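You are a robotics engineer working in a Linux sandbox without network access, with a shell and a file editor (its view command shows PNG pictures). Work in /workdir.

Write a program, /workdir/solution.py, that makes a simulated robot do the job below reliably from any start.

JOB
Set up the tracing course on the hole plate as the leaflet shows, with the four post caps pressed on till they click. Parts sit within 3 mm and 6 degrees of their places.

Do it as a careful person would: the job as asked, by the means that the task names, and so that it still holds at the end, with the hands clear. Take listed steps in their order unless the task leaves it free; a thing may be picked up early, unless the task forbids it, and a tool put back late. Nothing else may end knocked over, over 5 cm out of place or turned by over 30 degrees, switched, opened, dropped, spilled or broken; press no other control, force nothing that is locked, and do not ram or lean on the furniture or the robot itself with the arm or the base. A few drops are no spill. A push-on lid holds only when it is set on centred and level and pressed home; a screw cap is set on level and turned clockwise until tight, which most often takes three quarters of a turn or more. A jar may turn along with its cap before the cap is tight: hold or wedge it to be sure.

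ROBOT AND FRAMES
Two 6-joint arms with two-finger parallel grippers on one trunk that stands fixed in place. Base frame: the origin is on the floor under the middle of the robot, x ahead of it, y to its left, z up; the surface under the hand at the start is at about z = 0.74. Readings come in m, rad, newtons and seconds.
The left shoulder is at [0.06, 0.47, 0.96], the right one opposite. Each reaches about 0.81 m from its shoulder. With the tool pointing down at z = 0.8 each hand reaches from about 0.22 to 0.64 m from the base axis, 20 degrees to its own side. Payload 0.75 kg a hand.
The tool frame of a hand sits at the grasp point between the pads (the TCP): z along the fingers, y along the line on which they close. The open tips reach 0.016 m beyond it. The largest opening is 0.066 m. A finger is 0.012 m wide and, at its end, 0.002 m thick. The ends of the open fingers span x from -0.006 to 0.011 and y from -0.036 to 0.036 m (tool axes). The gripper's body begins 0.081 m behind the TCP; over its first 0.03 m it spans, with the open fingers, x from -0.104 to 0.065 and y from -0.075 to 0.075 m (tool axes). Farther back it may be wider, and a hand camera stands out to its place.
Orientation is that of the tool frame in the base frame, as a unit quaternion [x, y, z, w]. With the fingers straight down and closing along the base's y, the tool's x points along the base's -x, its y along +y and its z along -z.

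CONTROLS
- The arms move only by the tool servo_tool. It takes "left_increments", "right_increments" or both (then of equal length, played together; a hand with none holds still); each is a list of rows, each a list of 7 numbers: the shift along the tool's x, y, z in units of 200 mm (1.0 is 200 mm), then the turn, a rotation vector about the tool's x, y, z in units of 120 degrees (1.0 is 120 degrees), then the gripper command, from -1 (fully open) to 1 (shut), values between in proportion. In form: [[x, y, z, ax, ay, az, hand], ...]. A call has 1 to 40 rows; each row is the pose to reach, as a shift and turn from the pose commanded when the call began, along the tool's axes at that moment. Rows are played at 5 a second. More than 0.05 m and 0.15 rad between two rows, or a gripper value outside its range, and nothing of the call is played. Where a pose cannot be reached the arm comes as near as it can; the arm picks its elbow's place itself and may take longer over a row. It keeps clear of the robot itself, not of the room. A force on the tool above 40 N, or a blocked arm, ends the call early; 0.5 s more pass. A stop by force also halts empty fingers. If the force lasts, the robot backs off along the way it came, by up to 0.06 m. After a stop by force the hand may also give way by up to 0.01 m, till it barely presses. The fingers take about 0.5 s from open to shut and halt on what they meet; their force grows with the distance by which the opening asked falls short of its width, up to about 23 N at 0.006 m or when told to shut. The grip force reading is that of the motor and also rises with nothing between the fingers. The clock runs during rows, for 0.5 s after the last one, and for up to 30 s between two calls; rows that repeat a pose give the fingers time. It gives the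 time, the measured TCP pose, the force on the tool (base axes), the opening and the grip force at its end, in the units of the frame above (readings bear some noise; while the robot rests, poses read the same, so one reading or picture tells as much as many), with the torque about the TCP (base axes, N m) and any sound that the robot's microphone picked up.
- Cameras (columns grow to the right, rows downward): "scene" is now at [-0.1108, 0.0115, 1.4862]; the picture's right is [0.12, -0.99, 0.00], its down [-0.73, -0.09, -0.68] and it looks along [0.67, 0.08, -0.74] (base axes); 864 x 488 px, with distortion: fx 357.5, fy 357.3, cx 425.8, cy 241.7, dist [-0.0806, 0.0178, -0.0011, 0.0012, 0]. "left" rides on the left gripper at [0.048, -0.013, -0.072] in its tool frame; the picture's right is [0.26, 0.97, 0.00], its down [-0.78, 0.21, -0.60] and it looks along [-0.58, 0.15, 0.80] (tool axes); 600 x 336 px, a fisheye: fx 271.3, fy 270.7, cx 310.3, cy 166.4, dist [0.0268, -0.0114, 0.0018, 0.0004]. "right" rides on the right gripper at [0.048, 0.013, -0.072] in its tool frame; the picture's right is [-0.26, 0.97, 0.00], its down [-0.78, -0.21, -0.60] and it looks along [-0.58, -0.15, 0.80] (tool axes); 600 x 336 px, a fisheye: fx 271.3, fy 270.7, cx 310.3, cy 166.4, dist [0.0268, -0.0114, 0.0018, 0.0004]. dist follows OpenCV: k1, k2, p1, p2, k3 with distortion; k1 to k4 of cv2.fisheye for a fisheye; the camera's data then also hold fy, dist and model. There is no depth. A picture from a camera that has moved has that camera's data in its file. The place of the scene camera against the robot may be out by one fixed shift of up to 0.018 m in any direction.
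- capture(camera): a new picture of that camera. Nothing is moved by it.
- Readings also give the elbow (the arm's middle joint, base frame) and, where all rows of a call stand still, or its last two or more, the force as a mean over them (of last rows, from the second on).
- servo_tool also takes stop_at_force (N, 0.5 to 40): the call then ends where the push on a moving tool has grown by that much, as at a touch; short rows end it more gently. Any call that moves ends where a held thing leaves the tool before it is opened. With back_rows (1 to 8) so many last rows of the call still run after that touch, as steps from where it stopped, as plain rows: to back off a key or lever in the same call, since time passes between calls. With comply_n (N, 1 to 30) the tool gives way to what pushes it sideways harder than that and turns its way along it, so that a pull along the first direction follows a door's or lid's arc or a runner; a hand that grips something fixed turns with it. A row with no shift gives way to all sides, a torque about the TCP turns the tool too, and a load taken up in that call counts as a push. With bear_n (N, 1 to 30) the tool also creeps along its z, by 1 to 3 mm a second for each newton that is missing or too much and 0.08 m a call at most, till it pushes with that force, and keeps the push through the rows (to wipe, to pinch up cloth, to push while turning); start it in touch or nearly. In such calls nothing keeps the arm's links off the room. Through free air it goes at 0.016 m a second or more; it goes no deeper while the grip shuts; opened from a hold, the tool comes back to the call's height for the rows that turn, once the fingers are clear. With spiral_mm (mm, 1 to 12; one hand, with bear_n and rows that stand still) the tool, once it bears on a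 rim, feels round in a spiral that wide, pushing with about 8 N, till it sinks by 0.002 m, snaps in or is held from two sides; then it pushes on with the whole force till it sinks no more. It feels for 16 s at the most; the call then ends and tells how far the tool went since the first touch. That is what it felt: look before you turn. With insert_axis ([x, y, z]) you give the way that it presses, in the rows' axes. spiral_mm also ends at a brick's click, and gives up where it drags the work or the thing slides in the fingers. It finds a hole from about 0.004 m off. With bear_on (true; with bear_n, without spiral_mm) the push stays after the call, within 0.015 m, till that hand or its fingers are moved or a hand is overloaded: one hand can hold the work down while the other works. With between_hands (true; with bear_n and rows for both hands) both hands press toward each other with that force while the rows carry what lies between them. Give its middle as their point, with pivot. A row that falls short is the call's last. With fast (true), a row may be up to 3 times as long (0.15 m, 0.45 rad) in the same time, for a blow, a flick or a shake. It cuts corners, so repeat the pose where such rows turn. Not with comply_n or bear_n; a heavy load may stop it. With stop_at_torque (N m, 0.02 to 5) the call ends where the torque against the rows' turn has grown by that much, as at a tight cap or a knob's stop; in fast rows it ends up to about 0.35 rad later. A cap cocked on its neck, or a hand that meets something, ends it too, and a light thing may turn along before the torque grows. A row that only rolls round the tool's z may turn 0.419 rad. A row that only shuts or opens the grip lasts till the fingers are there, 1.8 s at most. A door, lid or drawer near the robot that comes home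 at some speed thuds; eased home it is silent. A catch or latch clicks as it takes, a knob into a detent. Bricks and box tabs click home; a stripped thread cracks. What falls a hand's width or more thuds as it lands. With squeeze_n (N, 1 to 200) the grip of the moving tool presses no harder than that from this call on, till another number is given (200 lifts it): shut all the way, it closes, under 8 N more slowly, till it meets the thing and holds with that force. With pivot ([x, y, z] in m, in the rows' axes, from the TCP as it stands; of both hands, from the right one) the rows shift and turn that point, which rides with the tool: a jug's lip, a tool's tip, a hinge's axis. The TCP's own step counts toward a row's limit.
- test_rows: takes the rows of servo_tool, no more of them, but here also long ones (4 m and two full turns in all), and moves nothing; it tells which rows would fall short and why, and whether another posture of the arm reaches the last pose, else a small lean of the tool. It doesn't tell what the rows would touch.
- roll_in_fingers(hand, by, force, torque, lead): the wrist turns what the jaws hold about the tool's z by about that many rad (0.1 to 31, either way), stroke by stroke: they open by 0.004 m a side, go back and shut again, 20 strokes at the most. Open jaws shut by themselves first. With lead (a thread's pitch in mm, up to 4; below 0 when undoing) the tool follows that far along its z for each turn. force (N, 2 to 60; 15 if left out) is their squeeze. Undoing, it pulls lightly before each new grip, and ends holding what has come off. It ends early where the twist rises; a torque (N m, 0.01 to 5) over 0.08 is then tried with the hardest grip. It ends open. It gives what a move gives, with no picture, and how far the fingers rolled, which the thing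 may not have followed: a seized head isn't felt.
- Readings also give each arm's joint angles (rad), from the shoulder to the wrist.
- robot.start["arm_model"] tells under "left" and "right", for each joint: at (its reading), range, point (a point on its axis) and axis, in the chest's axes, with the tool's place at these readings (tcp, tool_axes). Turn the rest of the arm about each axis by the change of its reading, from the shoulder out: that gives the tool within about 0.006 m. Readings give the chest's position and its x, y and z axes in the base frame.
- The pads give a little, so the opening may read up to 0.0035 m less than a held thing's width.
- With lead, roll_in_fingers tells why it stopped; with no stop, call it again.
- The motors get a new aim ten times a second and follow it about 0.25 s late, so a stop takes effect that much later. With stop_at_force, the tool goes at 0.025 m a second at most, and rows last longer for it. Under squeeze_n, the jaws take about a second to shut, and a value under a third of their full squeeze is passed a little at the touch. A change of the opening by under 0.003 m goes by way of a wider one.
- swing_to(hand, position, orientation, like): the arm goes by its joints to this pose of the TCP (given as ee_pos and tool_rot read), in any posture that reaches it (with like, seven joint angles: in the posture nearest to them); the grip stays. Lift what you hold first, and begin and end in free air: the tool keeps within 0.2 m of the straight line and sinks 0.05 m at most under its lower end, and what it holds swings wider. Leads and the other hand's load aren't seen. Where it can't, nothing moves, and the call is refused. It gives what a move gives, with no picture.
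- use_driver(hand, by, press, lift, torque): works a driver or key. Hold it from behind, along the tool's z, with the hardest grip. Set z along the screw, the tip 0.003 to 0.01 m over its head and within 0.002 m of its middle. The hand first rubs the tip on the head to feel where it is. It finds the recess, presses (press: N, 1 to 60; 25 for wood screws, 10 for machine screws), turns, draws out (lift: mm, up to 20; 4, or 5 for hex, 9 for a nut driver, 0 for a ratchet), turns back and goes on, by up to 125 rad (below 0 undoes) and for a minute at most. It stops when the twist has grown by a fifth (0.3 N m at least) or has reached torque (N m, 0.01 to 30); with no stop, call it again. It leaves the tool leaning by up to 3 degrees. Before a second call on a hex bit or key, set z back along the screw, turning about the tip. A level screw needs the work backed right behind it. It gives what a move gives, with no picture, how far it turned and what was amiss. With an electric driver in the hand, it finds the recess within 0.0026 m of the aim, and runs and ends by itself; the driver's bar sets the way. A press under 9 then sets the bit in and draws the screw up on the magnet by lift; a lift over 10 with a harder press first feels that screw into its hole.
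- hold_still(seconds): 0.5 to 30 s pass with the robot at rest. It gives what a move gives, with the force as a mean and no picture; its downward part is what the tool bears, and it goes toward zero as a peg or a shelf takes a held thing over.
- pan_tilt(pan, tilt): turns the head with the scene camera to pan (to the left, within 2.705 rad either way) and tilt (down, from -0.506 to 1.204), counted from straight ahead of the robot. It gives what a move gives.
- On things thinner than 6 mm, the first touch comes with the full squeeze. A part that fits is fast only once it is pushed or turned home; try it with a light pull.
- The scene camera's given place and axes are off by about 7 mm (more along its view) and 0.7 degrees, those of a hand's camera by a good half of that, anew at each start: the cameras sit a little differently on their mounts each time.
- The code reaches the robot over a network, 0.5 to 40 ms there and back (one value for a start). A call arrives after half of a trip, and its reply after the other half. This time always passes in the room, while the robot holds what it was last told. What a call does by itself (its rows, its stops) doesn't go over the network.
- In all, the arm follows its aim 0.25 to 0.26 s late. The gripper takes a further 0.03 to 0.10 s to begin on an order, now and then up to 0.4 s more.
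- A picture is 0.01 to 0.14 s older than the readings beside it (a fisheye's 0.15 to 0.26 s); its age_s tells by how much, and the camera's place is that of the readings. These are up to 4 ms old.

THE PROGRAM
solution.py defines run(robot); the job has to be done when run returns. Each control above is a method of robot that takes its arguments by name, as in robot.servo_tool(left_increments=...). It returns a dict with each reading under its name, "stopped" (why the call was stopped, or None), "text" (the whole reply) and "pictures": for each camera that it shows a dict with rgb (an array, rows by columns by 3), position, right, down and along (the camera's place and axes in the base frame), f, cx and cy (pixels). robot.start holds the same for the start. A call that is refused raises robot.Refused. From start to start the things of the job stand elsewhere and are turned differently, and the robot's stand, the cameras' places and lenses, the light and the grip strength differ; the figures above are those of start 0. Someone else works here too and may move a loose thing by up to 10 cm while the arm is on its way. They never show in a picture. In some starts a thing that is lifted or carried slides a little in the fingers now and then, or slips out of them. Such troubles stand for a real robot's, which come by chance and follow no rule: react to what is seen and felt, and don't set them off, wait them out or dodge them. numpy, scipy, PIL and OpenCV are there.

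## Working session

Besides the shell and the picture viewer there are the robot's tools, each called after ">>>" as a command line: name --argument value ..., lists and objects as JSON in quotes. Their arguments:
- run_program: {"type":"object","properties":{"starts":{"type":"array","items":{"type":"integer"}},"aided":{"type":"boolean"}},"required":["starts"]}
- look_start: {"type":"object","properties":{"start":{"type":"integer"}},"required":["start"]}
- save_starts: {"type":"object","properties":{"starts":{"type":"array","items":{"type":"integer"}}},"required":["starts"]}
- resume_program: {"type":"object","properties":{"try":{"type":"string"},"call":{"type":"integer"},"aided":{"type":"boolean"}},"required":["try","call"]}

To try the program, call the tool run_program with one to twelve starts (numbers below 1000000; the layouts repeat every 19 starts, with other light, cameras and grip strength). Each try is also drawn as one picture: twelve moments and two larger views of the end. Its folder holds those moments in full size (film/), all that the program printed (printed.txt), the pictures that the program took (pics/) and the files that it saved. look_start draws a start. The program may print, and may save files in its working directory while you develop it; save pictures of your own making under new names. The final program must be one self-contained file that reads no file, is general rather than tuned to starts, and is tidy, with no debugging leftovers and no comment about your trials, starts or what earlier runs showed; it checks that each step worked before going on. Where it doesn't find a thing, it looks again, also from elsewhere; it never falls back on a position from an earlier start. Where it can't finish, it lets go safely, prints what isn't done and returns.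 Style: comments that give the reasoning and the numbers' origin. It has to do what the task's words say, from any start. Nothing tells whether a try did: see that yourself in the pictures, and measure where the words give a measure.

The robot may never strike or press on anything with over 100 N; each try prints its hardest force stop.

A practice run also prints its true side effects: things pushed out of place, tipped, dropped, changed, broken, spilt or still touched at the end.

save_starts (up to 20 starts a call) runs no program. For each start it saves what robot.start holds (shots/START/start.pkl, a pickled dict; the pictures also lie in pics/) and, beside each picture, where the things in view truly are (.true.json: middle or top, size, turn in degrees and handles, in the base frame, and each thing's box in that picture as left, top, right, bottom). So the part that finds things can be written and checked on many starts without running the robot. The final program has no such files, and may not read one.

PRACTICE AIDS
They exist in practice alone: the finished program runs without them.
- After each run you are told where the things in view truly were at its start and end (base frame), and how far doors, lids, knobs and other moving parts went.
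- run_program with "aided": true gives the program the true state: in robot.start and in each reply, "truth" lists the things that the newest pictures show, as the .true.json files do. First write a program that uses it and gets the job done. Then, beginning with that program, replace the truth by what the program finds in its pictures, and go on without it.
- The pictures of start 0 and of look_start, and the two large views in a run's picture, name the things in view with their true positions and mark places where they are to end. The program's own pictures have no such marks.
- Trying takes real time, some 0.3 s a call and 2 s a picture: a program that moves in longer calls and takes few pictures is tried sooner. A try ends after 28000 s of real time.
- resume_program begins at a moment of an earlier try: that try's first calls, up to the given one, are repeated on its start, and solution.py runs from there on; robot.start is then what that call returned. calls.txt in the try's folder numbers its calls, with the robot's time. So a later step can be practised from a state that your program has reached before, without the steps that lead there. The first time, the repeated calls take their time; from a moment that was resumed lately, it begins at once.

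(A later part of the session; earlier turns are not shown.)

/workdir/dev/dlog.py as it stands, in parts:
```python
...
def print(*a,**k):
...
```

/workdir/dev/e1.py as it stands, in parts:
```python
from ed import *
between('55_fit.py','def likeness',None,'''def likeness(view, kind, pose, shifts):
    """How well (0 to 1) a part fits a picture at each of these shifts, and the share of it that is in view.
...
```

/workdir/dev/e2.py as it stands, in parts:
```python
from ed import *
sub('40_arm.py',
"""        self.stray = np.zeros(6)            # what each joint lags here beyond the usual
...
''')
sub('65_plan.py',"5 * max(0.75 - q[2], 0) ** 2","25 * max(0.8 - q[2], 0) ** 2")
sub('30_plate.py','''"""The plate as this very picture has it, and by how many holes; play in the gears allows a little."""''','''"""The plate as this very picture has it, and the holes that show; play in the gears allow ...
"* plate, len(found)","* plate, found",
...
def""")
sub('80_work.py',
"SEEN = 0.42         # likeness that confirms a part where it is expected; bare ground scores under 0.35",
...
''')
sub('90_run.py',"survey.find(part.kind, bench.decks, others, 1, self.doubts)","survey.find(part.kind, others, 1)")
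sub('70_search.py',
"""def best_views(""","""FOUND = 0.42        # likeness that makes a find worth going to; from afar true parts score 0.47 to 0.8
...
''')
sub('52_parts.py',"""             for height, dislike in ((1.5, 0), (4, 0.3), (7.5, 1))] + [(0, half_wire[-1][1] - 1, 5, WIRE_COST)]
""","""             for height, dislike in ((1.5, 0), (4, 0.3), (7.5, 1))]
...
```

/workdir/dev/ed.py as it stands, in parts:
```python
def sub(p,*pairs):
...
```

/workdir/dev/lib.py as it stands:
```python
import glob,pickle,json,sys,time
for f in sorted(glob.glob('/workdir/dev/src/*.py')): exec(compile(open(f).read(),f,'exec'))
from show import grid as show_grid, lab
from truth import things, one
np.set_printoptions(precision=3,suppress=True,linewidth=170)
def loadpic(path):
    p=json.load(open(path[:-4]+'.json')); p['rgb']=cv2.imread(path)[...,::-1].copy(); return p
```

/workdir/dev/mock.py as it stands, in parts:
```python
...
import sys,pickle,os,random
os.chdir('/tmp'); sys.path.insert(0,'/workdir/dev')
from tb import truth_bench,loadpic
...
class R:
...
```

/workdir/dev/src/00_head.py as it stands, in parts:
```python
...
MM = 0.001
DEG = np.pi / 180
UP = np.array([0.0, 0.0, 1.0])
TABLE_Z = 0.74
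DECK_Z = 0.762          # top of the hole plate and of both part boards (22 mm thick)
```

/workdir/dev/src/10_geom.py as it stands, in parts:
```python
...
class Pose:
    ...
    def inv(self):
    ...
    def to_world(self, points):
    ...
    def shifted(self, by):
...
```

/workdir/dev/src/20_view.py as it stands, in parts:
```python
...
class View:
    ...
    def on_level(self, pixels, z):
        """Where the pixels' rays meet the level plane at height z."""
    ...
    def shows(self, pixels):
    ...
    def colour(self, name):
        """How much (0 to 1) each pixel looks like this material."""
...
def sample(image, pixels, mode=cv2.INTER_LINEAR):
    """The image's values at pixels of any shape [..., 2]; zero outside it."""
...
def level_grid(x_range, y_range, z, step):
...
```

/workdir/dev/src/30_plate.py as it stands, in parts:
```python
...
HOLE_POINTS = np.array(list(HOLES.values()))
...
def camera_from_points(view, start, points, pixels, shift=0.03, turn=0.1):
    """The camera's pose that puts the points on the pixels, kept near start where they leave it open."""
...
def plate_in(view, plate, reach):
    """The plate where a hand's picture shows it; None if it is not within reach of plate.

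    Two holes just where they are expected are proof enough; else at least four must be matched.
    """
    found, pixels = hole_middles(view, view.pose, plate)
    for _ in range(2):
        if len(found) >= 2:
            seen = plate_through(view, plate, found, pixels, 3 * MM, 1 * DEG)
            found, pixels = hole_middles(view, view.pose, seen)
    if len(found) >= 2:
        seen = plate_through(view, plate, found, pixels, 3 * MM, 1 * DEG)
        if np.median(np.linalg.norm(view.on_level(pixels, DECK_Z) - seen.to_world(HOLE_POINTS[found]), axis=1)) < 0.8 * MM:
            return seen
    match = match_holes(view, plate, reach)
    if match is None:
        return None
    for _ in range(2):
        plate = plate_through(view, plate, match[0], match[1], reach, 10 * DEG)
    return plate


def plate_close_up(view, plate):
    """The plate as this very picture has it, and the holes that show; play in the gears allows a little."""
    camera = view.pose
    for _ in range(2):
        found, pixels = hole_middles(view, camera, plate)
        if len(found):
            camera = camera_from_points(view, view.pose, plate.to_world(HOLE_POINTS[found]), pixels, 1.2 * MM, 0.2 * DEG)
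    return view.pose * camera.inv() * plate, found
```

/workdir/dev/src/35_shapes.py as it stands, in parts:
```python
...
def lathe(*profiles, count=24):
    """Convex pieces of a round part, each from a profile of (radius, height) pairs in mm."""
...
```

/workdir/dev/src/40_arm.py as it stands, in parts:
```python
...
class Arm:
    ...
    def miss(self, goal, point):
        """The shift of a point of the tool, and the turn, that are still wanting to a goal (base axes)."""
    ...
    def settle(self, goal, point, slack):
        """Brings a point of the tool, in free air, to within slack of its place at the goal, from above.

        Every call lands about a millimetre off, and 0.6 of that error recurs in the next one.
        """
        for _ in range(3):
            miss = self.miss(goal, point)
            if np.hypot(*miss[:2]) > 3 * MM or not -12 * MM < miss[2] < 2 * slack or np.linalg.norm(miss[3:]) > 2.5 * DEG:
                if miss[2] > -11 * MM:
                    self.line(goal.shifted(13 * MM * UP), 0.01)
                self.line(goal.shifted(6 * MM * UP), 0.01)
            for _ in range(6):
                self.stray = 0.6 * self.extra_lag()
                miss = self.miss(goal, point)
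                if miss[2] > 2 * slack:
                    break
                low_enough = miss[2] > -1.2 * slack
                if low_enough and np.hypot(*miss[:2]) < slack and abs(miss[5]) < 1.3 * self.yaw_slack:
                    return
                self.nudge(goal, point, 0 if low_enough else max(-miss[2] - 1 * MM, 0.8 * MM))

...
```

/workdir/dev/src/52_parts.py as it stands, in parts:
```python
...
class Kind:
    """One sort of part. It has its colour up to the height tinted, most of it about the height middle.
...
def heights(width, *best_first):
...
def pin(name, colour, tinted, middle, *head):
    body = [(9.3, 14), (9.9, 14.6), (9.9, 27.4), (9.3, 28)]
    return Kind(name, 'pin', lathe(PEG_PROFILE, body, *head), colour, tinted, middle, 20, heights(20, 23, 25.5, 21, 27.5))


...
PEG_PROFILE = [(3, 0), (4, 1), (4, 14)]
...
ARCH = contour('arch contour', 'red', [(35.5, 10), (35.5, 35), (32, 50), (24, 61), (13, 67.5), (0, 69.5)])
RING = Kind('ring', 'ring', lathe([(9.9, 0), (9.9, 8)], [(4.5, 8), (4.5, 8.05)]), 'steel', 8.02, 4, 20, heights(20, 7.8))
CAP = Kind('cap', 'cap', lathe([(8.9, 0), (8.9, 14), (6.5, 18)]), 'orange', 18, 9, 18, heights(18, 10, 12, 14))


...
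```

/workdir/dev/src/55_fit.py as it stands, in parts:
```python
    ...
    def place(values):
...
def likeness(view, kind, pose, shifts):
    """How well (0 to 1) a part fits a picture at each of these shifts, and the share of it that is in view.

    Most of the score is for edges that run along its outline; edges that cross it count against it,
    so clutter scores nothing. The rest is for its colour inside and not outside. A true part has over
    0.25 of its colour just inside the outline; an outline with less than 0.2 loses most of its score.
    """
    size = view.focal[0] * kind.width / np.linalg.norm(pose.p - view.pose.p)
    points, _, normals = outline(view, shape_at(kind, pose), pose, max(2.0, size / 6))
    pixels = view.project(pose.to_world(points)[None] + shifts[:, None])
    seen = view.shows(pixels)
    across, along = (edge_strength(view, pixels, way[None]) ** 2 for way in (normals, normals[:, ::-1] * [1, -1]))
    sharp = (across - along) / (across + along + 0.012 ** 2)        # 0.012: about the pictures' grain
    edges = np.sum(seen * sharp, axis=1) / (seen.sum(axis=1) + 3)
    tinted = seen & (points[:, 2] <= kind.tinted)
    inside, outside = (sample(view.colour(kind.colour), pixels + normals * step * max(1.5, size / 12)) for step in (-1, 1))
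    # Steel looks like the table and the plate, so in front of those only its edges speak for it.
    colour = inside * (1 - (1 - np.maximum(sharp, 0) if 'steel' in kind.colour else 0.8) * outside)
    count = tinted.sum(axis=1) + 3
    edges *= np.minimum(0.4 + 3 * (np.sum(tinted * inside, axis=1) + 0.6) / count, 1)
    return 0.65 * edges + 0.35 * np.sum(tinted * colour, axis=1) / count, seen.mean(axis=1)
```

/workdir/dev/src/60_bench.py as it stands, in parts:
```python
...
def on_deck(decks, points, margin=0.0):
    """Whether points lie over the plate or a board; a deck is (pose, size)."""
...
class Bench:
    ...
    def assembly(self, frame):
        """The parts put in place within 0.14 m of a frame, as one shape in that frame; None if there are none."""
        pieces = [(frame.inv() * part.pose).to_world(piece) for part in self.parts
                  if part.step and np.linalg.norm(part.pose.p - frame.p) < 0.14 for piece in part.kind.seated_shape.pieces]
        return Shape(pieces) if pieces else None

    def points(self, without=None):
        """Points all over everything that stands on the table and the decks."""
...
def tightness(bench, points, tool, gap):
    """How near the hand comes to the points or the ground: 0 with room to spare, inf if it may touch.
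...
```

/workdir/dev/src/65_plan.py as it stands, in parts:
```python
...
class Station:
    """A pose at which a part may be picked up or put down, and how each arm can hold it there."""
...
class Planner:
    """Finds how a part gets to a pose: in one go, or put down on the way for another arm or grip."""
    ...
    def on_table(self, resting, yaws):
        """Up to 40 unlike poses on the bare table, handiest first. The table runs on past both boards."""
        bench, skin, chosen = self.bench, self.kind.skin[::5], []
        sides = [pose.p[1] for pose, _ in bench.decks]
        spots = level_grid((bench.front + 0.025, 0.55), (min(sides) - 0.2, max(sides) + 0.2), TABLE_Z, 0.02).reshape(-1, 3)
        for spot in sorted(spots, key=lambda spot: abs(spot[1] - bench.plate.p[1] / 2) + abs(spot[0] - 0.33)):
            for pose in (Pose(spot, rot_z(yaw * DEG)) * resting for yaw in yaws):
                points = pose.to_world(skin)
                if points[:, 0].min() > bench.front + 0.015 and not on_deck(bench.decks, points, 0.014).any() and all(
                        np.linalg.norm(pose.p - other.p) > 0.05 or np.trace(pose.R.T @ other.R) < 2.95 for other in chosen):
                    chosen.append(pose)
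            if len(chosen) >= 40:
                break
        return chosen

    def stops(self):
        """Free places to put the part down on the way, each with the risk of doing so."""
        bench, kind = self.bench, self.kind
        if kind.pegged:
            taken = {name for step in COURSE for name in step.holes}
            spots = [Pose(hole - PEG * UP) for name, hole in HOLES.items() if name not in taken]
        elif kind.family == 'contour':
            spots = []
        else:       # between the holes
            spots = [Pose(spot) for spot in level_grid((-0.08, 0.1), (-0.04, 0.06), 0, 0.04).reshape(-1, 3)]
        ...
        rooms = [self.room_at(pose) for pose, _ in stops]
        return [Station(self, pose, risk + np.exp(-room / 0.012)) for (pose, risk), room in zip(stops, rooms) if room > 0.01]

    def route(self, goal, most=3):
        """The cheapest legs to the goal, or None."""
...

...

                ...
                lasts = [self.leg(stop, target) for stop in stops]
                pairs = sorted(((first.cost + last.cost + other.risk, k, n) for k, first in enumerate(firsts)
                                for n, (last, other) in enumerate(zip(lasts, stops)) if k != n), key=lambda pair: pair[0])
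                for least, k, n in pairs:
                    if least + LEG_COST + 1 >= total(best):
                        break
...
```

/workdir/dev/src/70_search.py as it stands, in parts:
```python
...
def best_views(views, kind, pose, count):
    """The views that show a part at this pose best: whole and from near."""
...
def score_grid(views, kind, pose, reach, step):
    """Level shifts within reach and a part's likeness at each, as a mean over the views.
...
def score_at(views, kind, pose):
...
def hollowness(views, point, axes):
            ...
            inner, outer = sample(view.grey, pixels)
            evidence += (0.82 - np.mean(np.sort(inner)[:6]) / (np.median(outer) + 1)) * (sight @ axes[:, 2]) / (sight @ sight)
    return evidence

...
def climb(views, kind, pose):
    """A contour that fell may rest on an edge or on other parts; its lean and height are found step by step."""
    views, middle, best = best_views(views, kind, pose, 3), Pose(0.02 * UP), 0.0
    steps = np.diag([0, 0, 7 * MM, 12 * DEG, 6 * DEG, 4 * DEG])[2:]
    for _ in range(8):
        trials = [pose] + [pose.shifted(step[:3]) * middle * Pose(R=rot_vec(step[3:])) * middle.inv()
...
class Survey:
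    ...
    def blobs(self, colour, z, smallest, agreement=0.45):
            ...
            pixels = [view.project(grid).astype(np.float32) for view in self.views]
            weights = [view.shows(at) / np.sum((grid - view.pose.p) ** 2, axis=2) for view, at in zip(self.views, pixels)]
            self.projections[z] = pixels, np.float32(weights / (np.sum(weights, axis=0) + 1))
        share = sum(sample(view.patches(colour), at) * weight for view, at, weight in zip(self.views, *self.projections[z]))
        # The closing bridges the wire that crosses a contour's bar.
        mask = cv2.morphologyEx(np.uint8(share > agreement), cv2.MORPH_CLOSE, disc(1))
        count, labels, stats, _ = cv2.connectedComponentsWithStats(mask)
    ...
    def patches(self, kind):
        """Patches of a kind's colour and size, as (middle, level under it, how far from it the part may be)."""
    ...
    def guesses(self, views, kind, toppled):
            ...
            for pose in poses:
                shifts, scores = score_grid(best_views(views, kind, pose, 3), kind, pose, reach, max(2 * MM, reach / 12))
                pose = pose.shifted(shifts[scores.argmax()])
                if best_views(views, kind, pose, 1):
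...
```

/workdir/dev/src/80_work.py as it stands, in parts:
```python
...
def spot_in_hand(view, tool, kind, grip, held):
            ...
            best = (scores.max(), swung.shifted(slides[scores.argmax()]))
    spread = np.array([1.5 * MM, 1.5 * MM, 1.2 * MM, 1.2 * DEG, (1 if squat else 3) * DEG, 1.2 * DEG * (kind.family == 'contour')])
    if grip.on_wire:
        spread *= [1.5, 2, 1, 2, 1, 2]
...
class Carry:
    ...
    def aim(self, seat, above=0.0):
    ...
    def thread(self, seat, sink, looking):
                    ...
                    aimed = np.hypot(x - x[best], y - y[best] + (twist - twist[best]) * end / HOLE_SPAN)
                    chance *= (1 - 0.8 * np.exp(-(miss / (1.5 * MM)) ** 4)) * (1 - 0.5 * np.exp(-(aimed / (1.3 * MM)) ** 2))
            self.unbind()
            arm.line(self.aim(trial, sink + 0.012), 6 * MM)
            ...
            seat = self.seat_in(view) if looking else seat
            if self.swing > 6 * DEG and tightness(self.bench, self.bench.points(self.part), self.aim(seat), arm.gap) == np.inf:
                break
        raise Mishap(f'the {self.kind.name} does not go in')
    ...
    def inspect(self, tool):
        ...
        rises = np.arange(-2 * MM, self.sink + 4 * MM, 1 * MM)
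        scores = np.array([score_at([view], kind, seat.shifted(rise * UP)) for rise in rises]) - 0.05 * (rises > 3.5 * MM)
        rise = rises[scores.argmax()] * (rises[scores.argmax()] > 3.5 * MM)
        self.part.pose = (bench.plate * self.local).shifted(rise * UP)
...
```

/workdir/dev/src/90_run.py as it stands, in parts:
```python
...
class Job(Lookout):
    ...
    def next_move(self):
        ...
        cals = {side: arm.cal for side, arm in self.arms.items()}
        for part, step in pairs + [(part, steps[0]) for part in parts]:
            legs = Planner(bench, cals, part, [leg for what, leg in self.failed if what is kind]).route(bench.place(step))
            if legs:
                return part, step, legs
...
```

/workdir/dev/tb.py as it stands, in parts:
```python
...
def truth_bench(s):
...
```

```bash
cd /workdir/dev; cat ed.py; cat > /tmp/fmt.py <<'E'
import sys; sys.path.append('/workdir/dev')
from ed import sub
sub('30_plate.py',
"""        if np.median(np.linalg.norm(view.on_level(pixels, DECK_Z) - seen.to_world(HOLE_POINTS[found]), axis=1)) < 0.8 * MM:
""","""        gaps = np.linalg.norm(view.on_level(pixels, DECK_Z) - seen.to_world(HOLE_POINTS[found]), axis=1)
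        if np.median(gaps) < 0.8 * MM:
""",
"""            camera = camera_from_points(view, view.pose, plate.to_world(HOLE_POINTS[found]), pixels, 1.2 * MM, 0.2 * DEG)
""","""            holes = plate.to_world(HOLE_POINTS[found])
            camera = camera_from_points(view, view.pose, holes, pixels, 1.2 * MM, 0.2 * DEG)
""")
sub('40_arm.py',
"""            if np.hypot(*miss[:2]) > 3 * MM or not -12 * MM < miss[2] < 2 * slack or np.linalg.norm(miss[3:]) > 2.5 * DEG:
""","""            close = np.hypot(*miss[:2]) <= 3 * MM and np.linalg.norm(miss[3:]) <= 2.5 * DEG
            if not (close and -12 * MM < miss[2] < 2 * slack):
""")
sub('52_parts.py',
"""    return Kind(name, 'pin', lathe(PEG_PROFILE, body, *head), colour, tinted, middle, 20, heights(20, 23, 25.5, 21, 27.5))
""","""    holds = heights(20, 23, 25.5, 21, 27.5)
    return Kind(name, 'pin', lathe(PEG_PROFILE, body, *head), colour, tinted, middle, 20, holds)
""",
"""RING = Kind('ring', 'ring', lathe([(9.9, 0), (9.9, 8)], [(4.5, 8), (4.5, 8.05)]), 'steel', 8.02, 4, 20, heights(20, 7.8))
""","""RING = Kind('ring', 'ring', lathe([(9.9, 0), (9.9, 8)], [(4.5, 8), (4.5, 8.05)]), 'steel', 8.02, 4, 20,
            heights(20, 7.8))
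""")
sub('55_fit.py',
"""    inside, outside = (sample(view.colour(kind.colour), pixels + normals * step * max(1.5, size / 12)) for step in (-1, 1))
""","""    inside, outside = (sample(view.colour(kind.colour), pixels + normals * step * max(1.5, size / 12))
                       for step in (-1, 1))
""")
sub('60_bench.py',
"""        pieces = [(frame.inv() * part.pose).to_world(piece) for part in self.parts
                  if part.step and np.linalg.norm(part.pose.p - frame.p) < 0.14 for piece in part.kind.seated_shape.pieces]
""","""        near = [part for part in self.parts if part.step and np.linalg.norm(part.pose.p - frame.p) < 0.14]
        pieces = [(frame.inv() * part.pose).to_world(piece) for part in near for piece in part.kind.seated_shape.pieces]
""")
sub('65_plan.py',
"""        spots = level_grid((bench.front + 0.025, 0.55), (min(sides) - 0.2, max(sides) + 0.2), TABLE_Z, 0.02).reshape(-1, 3)
        for spot in sorted(spots, key=lambda spot: abs(spot[1] - bench.plate.p[1] / 2) + abs(spot[0] - 0.33)):
""","""        spots = level_grid((bench.front + 0.025, 0.55), (min(sides) - 0.2, max(sides) + 0.2), TABLE_Z, 0.02)
        for spot in sorted(spots.reshape(-1, 3), key=lambda at: abs(at[1] - bench.plate.p[1] / 2) + abs(at[0] - 0.33)):
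""",
"""                if points[:, 0].min() > bench.front + 0.015 and not on_deck(bench.decks, points, 0.014).any() and all(
                        np.linalg.norm(pose.p - other.p) > 0.05 or np.trace(pose.R.T @ other.R) < 2.95 for other in chosen):
""","""                bare = points[:, 0].min() > bench.front + 0.015 and not on_deck(bench.decks, points, 0.014).any()
                if bare and all(np.linalg.norm(pose.p - other.p) > 0.05 or np.trace(pose.R.T @ other.R) < 2.95
                                for other in chosen):
""",
"""        return [Station(self, pose, risk + np.exp(-room / 0.012)) for (pose, risk), room in zip(stops, rooms) if room > 0.01]
""","""        return [Station(self, pose, risk + np.exp(-room / 0.012))
                for (pose, risk), room in zip(stops, rooms) if room > 0.01]
""",
"""                pairs = sorted(((first.cost + last.cost + other.risk, k, n) for k, first in enumerate(firsts)
                                for n, (last, other) in enumerate(zip(lasts, stops)) if k != n), key=lambda pair: pair[0])
                for least, k, n in pairs:
""","""                pairs = [(first.cost + last.cost + other.risk, k, n) for k, first in enumerate(firsts)
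                         for n, (last, other) in enumerate(zip(lasts, stops)) if k != n]
                for least, k, n in sorted(pairs):
""")
sub('70_search.py',
"""            evidence += (0.82 - np.mean(np.sort(inner)[:6]) / (np.median(outer) + 1)) * (sight @ axes[:, 2]) / (sight @ sight)
""","""            brightness = np.mean(np.sort(inner)[:6]) / (np.median(outer) + 1)
            evidence += (0.82 - brightness) * (sight @ axes[:, 2]) / (sight @ sight)
""",
"""            weights = [view.shows(at) / np.sum((grid - view.pose.p) ** 2, axis=2) for view, at in zip(self.views, pixels)]
""","""            weights = [view.shows(at) / np.sum((grid - view.pose.p) ** 2, axis=2)
                       for view, at in zip(self.views, pixels)]
""",
"""        share = sum(sample(view.patches(colour), at) * weight for view, at, weight in zip(self.views, *self.projections[z]))
""","""        share = sum(sample(view.patches(colour), at) * weight
                    for view, at, weight in zip(self.views, *self.projections[z]))
""",
"""                shifts, scores = score_grid(best_views(views, kind, pose, 3), kind, pose, reach, max(2 * MM, reach / 12))
""","""                best = best_views(views, kind, pose, 3)
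                shifts, scores = score_grid(best, kind, pose, reach, max(2 * MM, reach / 12))
""")
sub('80_work.py',
"""    spread = np.array([1.5 * MM, 1.5 * MM, 1.2 * MM, 1.2 * DEG, (1 if squat else 3) * DEG, 1.2 * DEG * (kind.family == 'contour')])
""","""    spread = np.r_[1.5 * MM, 1.5 * MM, 1.2 * MM, 1.2 * DEG, (1 if squat else 3) * DEG,
                   1.2 * DEG * (kind.family == 'contour')]
""",
"""                    chance *= (1 - 0.8 * np.exp(-(miss / (1.5 * MM)) ** 4)) * (1 - 0.5 * np.exp(-(aimed / (1.3 * MM)) ** 2))
""","""                    chance *= 1 - 0.8 * np.exp(-(miss / (1.5 * MM)) ** 4)
                    chance *= 1 - 0.5 * np.exp(-(aimed / (1.3 * MM)) ** 2)
""",
"""            if self.swing > 6 * DEG and tightness(self.bench, self.bench.points(self.part), self.aim(seat), arm.gap) == np.inf:
""","""            others = self.bench.points(without=self.part)
            if self.swing > 6 * DEG and tightness(self.bench, others, self.aim(seat), arm.gap) == np.inf:
""",
"""        scores = np.array([score_at([view], kind, seat.shifted(rise * UP)) for rise in rises]) - 0.05 * (rises > 3.5 * MM)
""","""        scores = np.array([score_at([view], kind, seat.shifted(rise * UP)) - 0.05 * (rise > 3.5 * MM)
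                           for rise in rises])
""")
sub('90_run.py',
"""        for part, step in pairs + [(part, steps[0]) for part in parts]:
            legs = Planner(bench, cals, part, [leg for what, leg in self.failed if what is kind]).route(bench.place(step))
""","""        failed = [leg for what, leg in self.failed if what is kind]
        for part, step in pairs + [(part, steps[0]) for part in parts]:
            legs = Planner(bench, cals, part, failed).route(bench.place(step))
""")
E
python3 /tmp/fmt.py; awk 'length>120{print FILENAME": "FNR": "length}' src/*.py; ./mk.sh dlog.py; time timeout 550 python3 mock.py 7 0.3 2>&1 | tail -8; tail -1 /tmp/log.txt;  timeout 300 python3 t_rec.py 023_start58:0:cap 023_start73:0:cap | tail -30
```

```text
def sub(p,*pairs):
    s=open('/workdir/dev/src/'+p).read()
    for a,b in zip(pairs[::2],pairs[1::2]):
        assert s.count(a)==1,(p,s.count(a),a); s=s.replace(a,b)
    open('/workdir/dev/src/'+p,'w').write(s)
def between(p,a,b,new):
    s=open('/workdir/dev/src/'+p).read(); i=s.index(a); j=s.index(b,i) if b else len(s)
    open('/workdir/dev/src/'+p,'w').write(s[:i]+new+s[j:])
Looking again: no start cone is to be seen
Looking again: no start cone is to be seen
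Looking again: no start cone is to be seen
Looking again: no start cone is to be seen
Looking again: no start cone is to be seen
Looking again: no start cone is to be seen
Not done: start cone at A2, finish cone at F3, gauge ball at D3, teach point at C2, post at B1, post at E1, post at B4, post at E4, zigzag contour at B4-E4, wave contour at B1-E1, arch contour at B1-B4, ring at E1, ring at E4, cap at B1, cap at E1, cap at B4, cap at E4
calls 216 t 294.5999999999999
end t=295 real 4 cpu 5
023_start58:0:cap patches [(array([ 382., -139.,  771.]), 0.762, 0.01), (array([ 412., -361.,  771.]), 0.762, 0.008), (array([ 410., -311.,  771.]), 0.762, 0.009), (array([ 416., -461.,  771.]), 0.762, 0.009), (array([ 415., -411.,  771.]), 0.762, 0.008), (array([ 466., -148.,  771.]), 0.762, 0.009)]
  3s [(array([ 416., -461.,  770.]), array([0., 0., 1.]), np.float64(0.72))]
   r t10 u0 pad[ 0. 10.] c0.0 to[ 369. -112.  809.] 0s
023_start73:0:cap patches [(array([ 399., -409.,  771.]), 0.762, 0.008), (array([ 400., -359.,  771.]), 0.762, 0.008), (array([ 401., -309.,  771.]), 0.762, 0.008), (array([ 401., -259.,  771.]), 0.762, 0.008), (array([427., -21., 771.]), 0.762, 0.008), (array([495.,  14., 771.]), 0.762, 0.017)]
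  3s [(array([ 400., -410.,  770.]), array([0., 0., 1.]), np.float64(0.76))]
   r t30 u0 pad[ 0. 10.] c0.8 to[532.   5. 809.] 0s
real	0m4.686s
user	0m4.504s
sys	0m0.381s
```

```bash
cd /workdir/dev; cat mock.py; head -20 /tmp/log.txt
```

```text
# kinematic smoke test of the whole program (no vision, no contacts)
import sys,pickle,os,random
os.chdir('/tmp'); sys.path.insert(0,'/workdir/dev')
from tb import truth_bench,loadpic
import tb,glob
G={}; exec(compile(''.join(open(f).read() for f in sorted(glob.glob('/workdir/dev/src/*.py'))),'sol','exec'),G)
globals().update({k:v for k,v in G.items() if not k.startswith('__')})
S=int(sys.argv[1]); FAIL=float(sys.argv[2]) if len(sys.argv)>2 else 0
start=pickle.load(open(f'/workdir/shots/{S}/start.pkl','rb'))
class R:
    class Refused(Exception): pass
    def __init__(s):
        s.start=start; s.t=0; s.c={k:Pose(start[k+'_ee_pos'],Rotation.from_quat(start[k+'_tool_rot']).as_matrix()) for k in SIDES}; s.g={k:0.066 for k in SIDES}; s.n=0
    def rep(s,text=''):
        r=dict(t=s.t,stopped=None,text=text); s.n+=1
        for k in SIDES:
            q=inverse(k,s.c[k]); a=G['JOB'][0].arms[k]; q=q+a.lag(q,a.way); p=forward(k,q); c=G['NOW'].get('c')
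            r.update({k+'_ee_pos':p.p,k+'_tool_rot':Rotation.from_matrix(p.R).as_quat(),k+'_joint angles':np.insert(q,2,0),k+'_opening':s.g[k] if s.g[k]>0 else c.grip.width-0.001,k+'_contact_force':[0,0,0]})
            if c and c.kind is CAP and c.held and c.arm.side==k and c.step and np.linalg.norm((p*c.held).p-c.leg.target.p)<0.003: r['text']='heard: snap'
        return r
    def servo_tool(s,**k):
        (n,rows),=k.items(); side=n.split('_')[0]; base=s.c[side]; assert len(rows)<=40
        for r in rows:
            r=np.array(r); new=base*Pose(r[:3]*0.2,rot_vec(r[3:6]*120*DEG)); d=s.c[side].inv()*new
            assert np.linalg.norm(d.p)<=0.05 and np.linalg.norm(vec_of(d.R))<=0.15
            s.c[side]=new; s.g[side]=(1-r[6])*0.033
        s.t+=0.5+0.2*len(rows); return s.rep()
    def swing_to(s,hand,position,orientation,like): s.c[hand]=Pose(position,Rotation.from_quat(orientation).as_matrix()); s.t+=2; return s.rep()
    def hold_still(s,seconds): s.t+=seconds; return s.rep()
    def capture(s,camera): return dict(pictures={camera:start['pictures'][camera]})
    def pan_tilt(s,**k): return s.rep()
G['spot']=lambda v,k,p,r:p
G['spot_in_hand']=lambda v,t,k,g,h:h
G['plate_in']=lambda v,p,r:None if random.random()<FAIL else p
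G['plate_close_up']=lambda v,p:(p,[1,2,3])
G['fit_shape']=lambda v,s,p,*a,**k:(p,0.2 if FAIL else 0.5)
G['likeness']=lambda v,k,p,sh:(np.full(len(sh),0.7),np.ones(len(sh)))
def cal(j):
    b=truth_bench(S); j.bench=Bench(Pose(b.plate.p,b.plate.R)); j.bench.boards=[Pose(x.p,x.R) for x in b.boards]; j.bench.front=b.front
    K={k.name:k for k in (START_CONE,FINISH_CONE,BALL,TEACH,ZIGZAG,WAVE,ARCH,POST,RING,CAP)}
    j.bench.parts=[Part(K[p.kind.name],Pose(p.pose.p,p.pose.R)) for p in b.parts]; j.bench.complete()
Lookout.calibrate=cal
Lookout.survey=lambda j,shift=np.zeros(3): Survey(j.sweep(shift),j.bench,[])
exec(compile(open('/workdir/dev/dlog.py').read(),'dlog','exec'),G)
r=R(); G['run'](r); print('calls',r.n,'t',r.t)
      >> 2 ['']
      >> 4 ['']
left [0. 0. 0. 0. 0. 0.] [0. 0. 0.] [0. 0. 0. 0. 0. 0.]
right [0. 0. 0. 0. 0. 0.] [0. 0. 0.] [0. 0. 0. 0. 0. 0.]
      >> 7.1 ['']
      >> 7.6 ['']
      >> 9.3 ['']
      >> 9.8 ['']
      >> 11.5 ['']
      >> 12.0 ['']
      >> 14.5 ['']
      >> 15.0 ['']
      >> 16.9 ['']
      >> 17.4 ['']
      >> 19.1 ['']
      >> 19.6 ['']
      >> 21.7 ['']
      >> 22.2 ['']
      >> 23.7 ['']
      >> 24.2 ['']
```

```bash
cd /workdir/dev; python3 -c "
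from tb import truth_bench
print([p.kind.name for p in truth_bench(7).parts])"; timeout 550 python3 mock.py 3 0.3 2>&1 | tail -3; rm -rf /tmp/src_024; cp -r src /tmp/src_024; df -h /workdir | tail -1
```

```text
['gauge ball', 'teach point', 'finish cone', 'post', 'post', 'post', 'post', 'wave contour', 'zigzag contour', 'arch contour', 'ring', 'ring', 'cap', 'cap', 'cap', 'cap']
The course is set up.
calls 617 t 695.8000000000005
/dev/vda        252G  5.3G   76G   7% /
```

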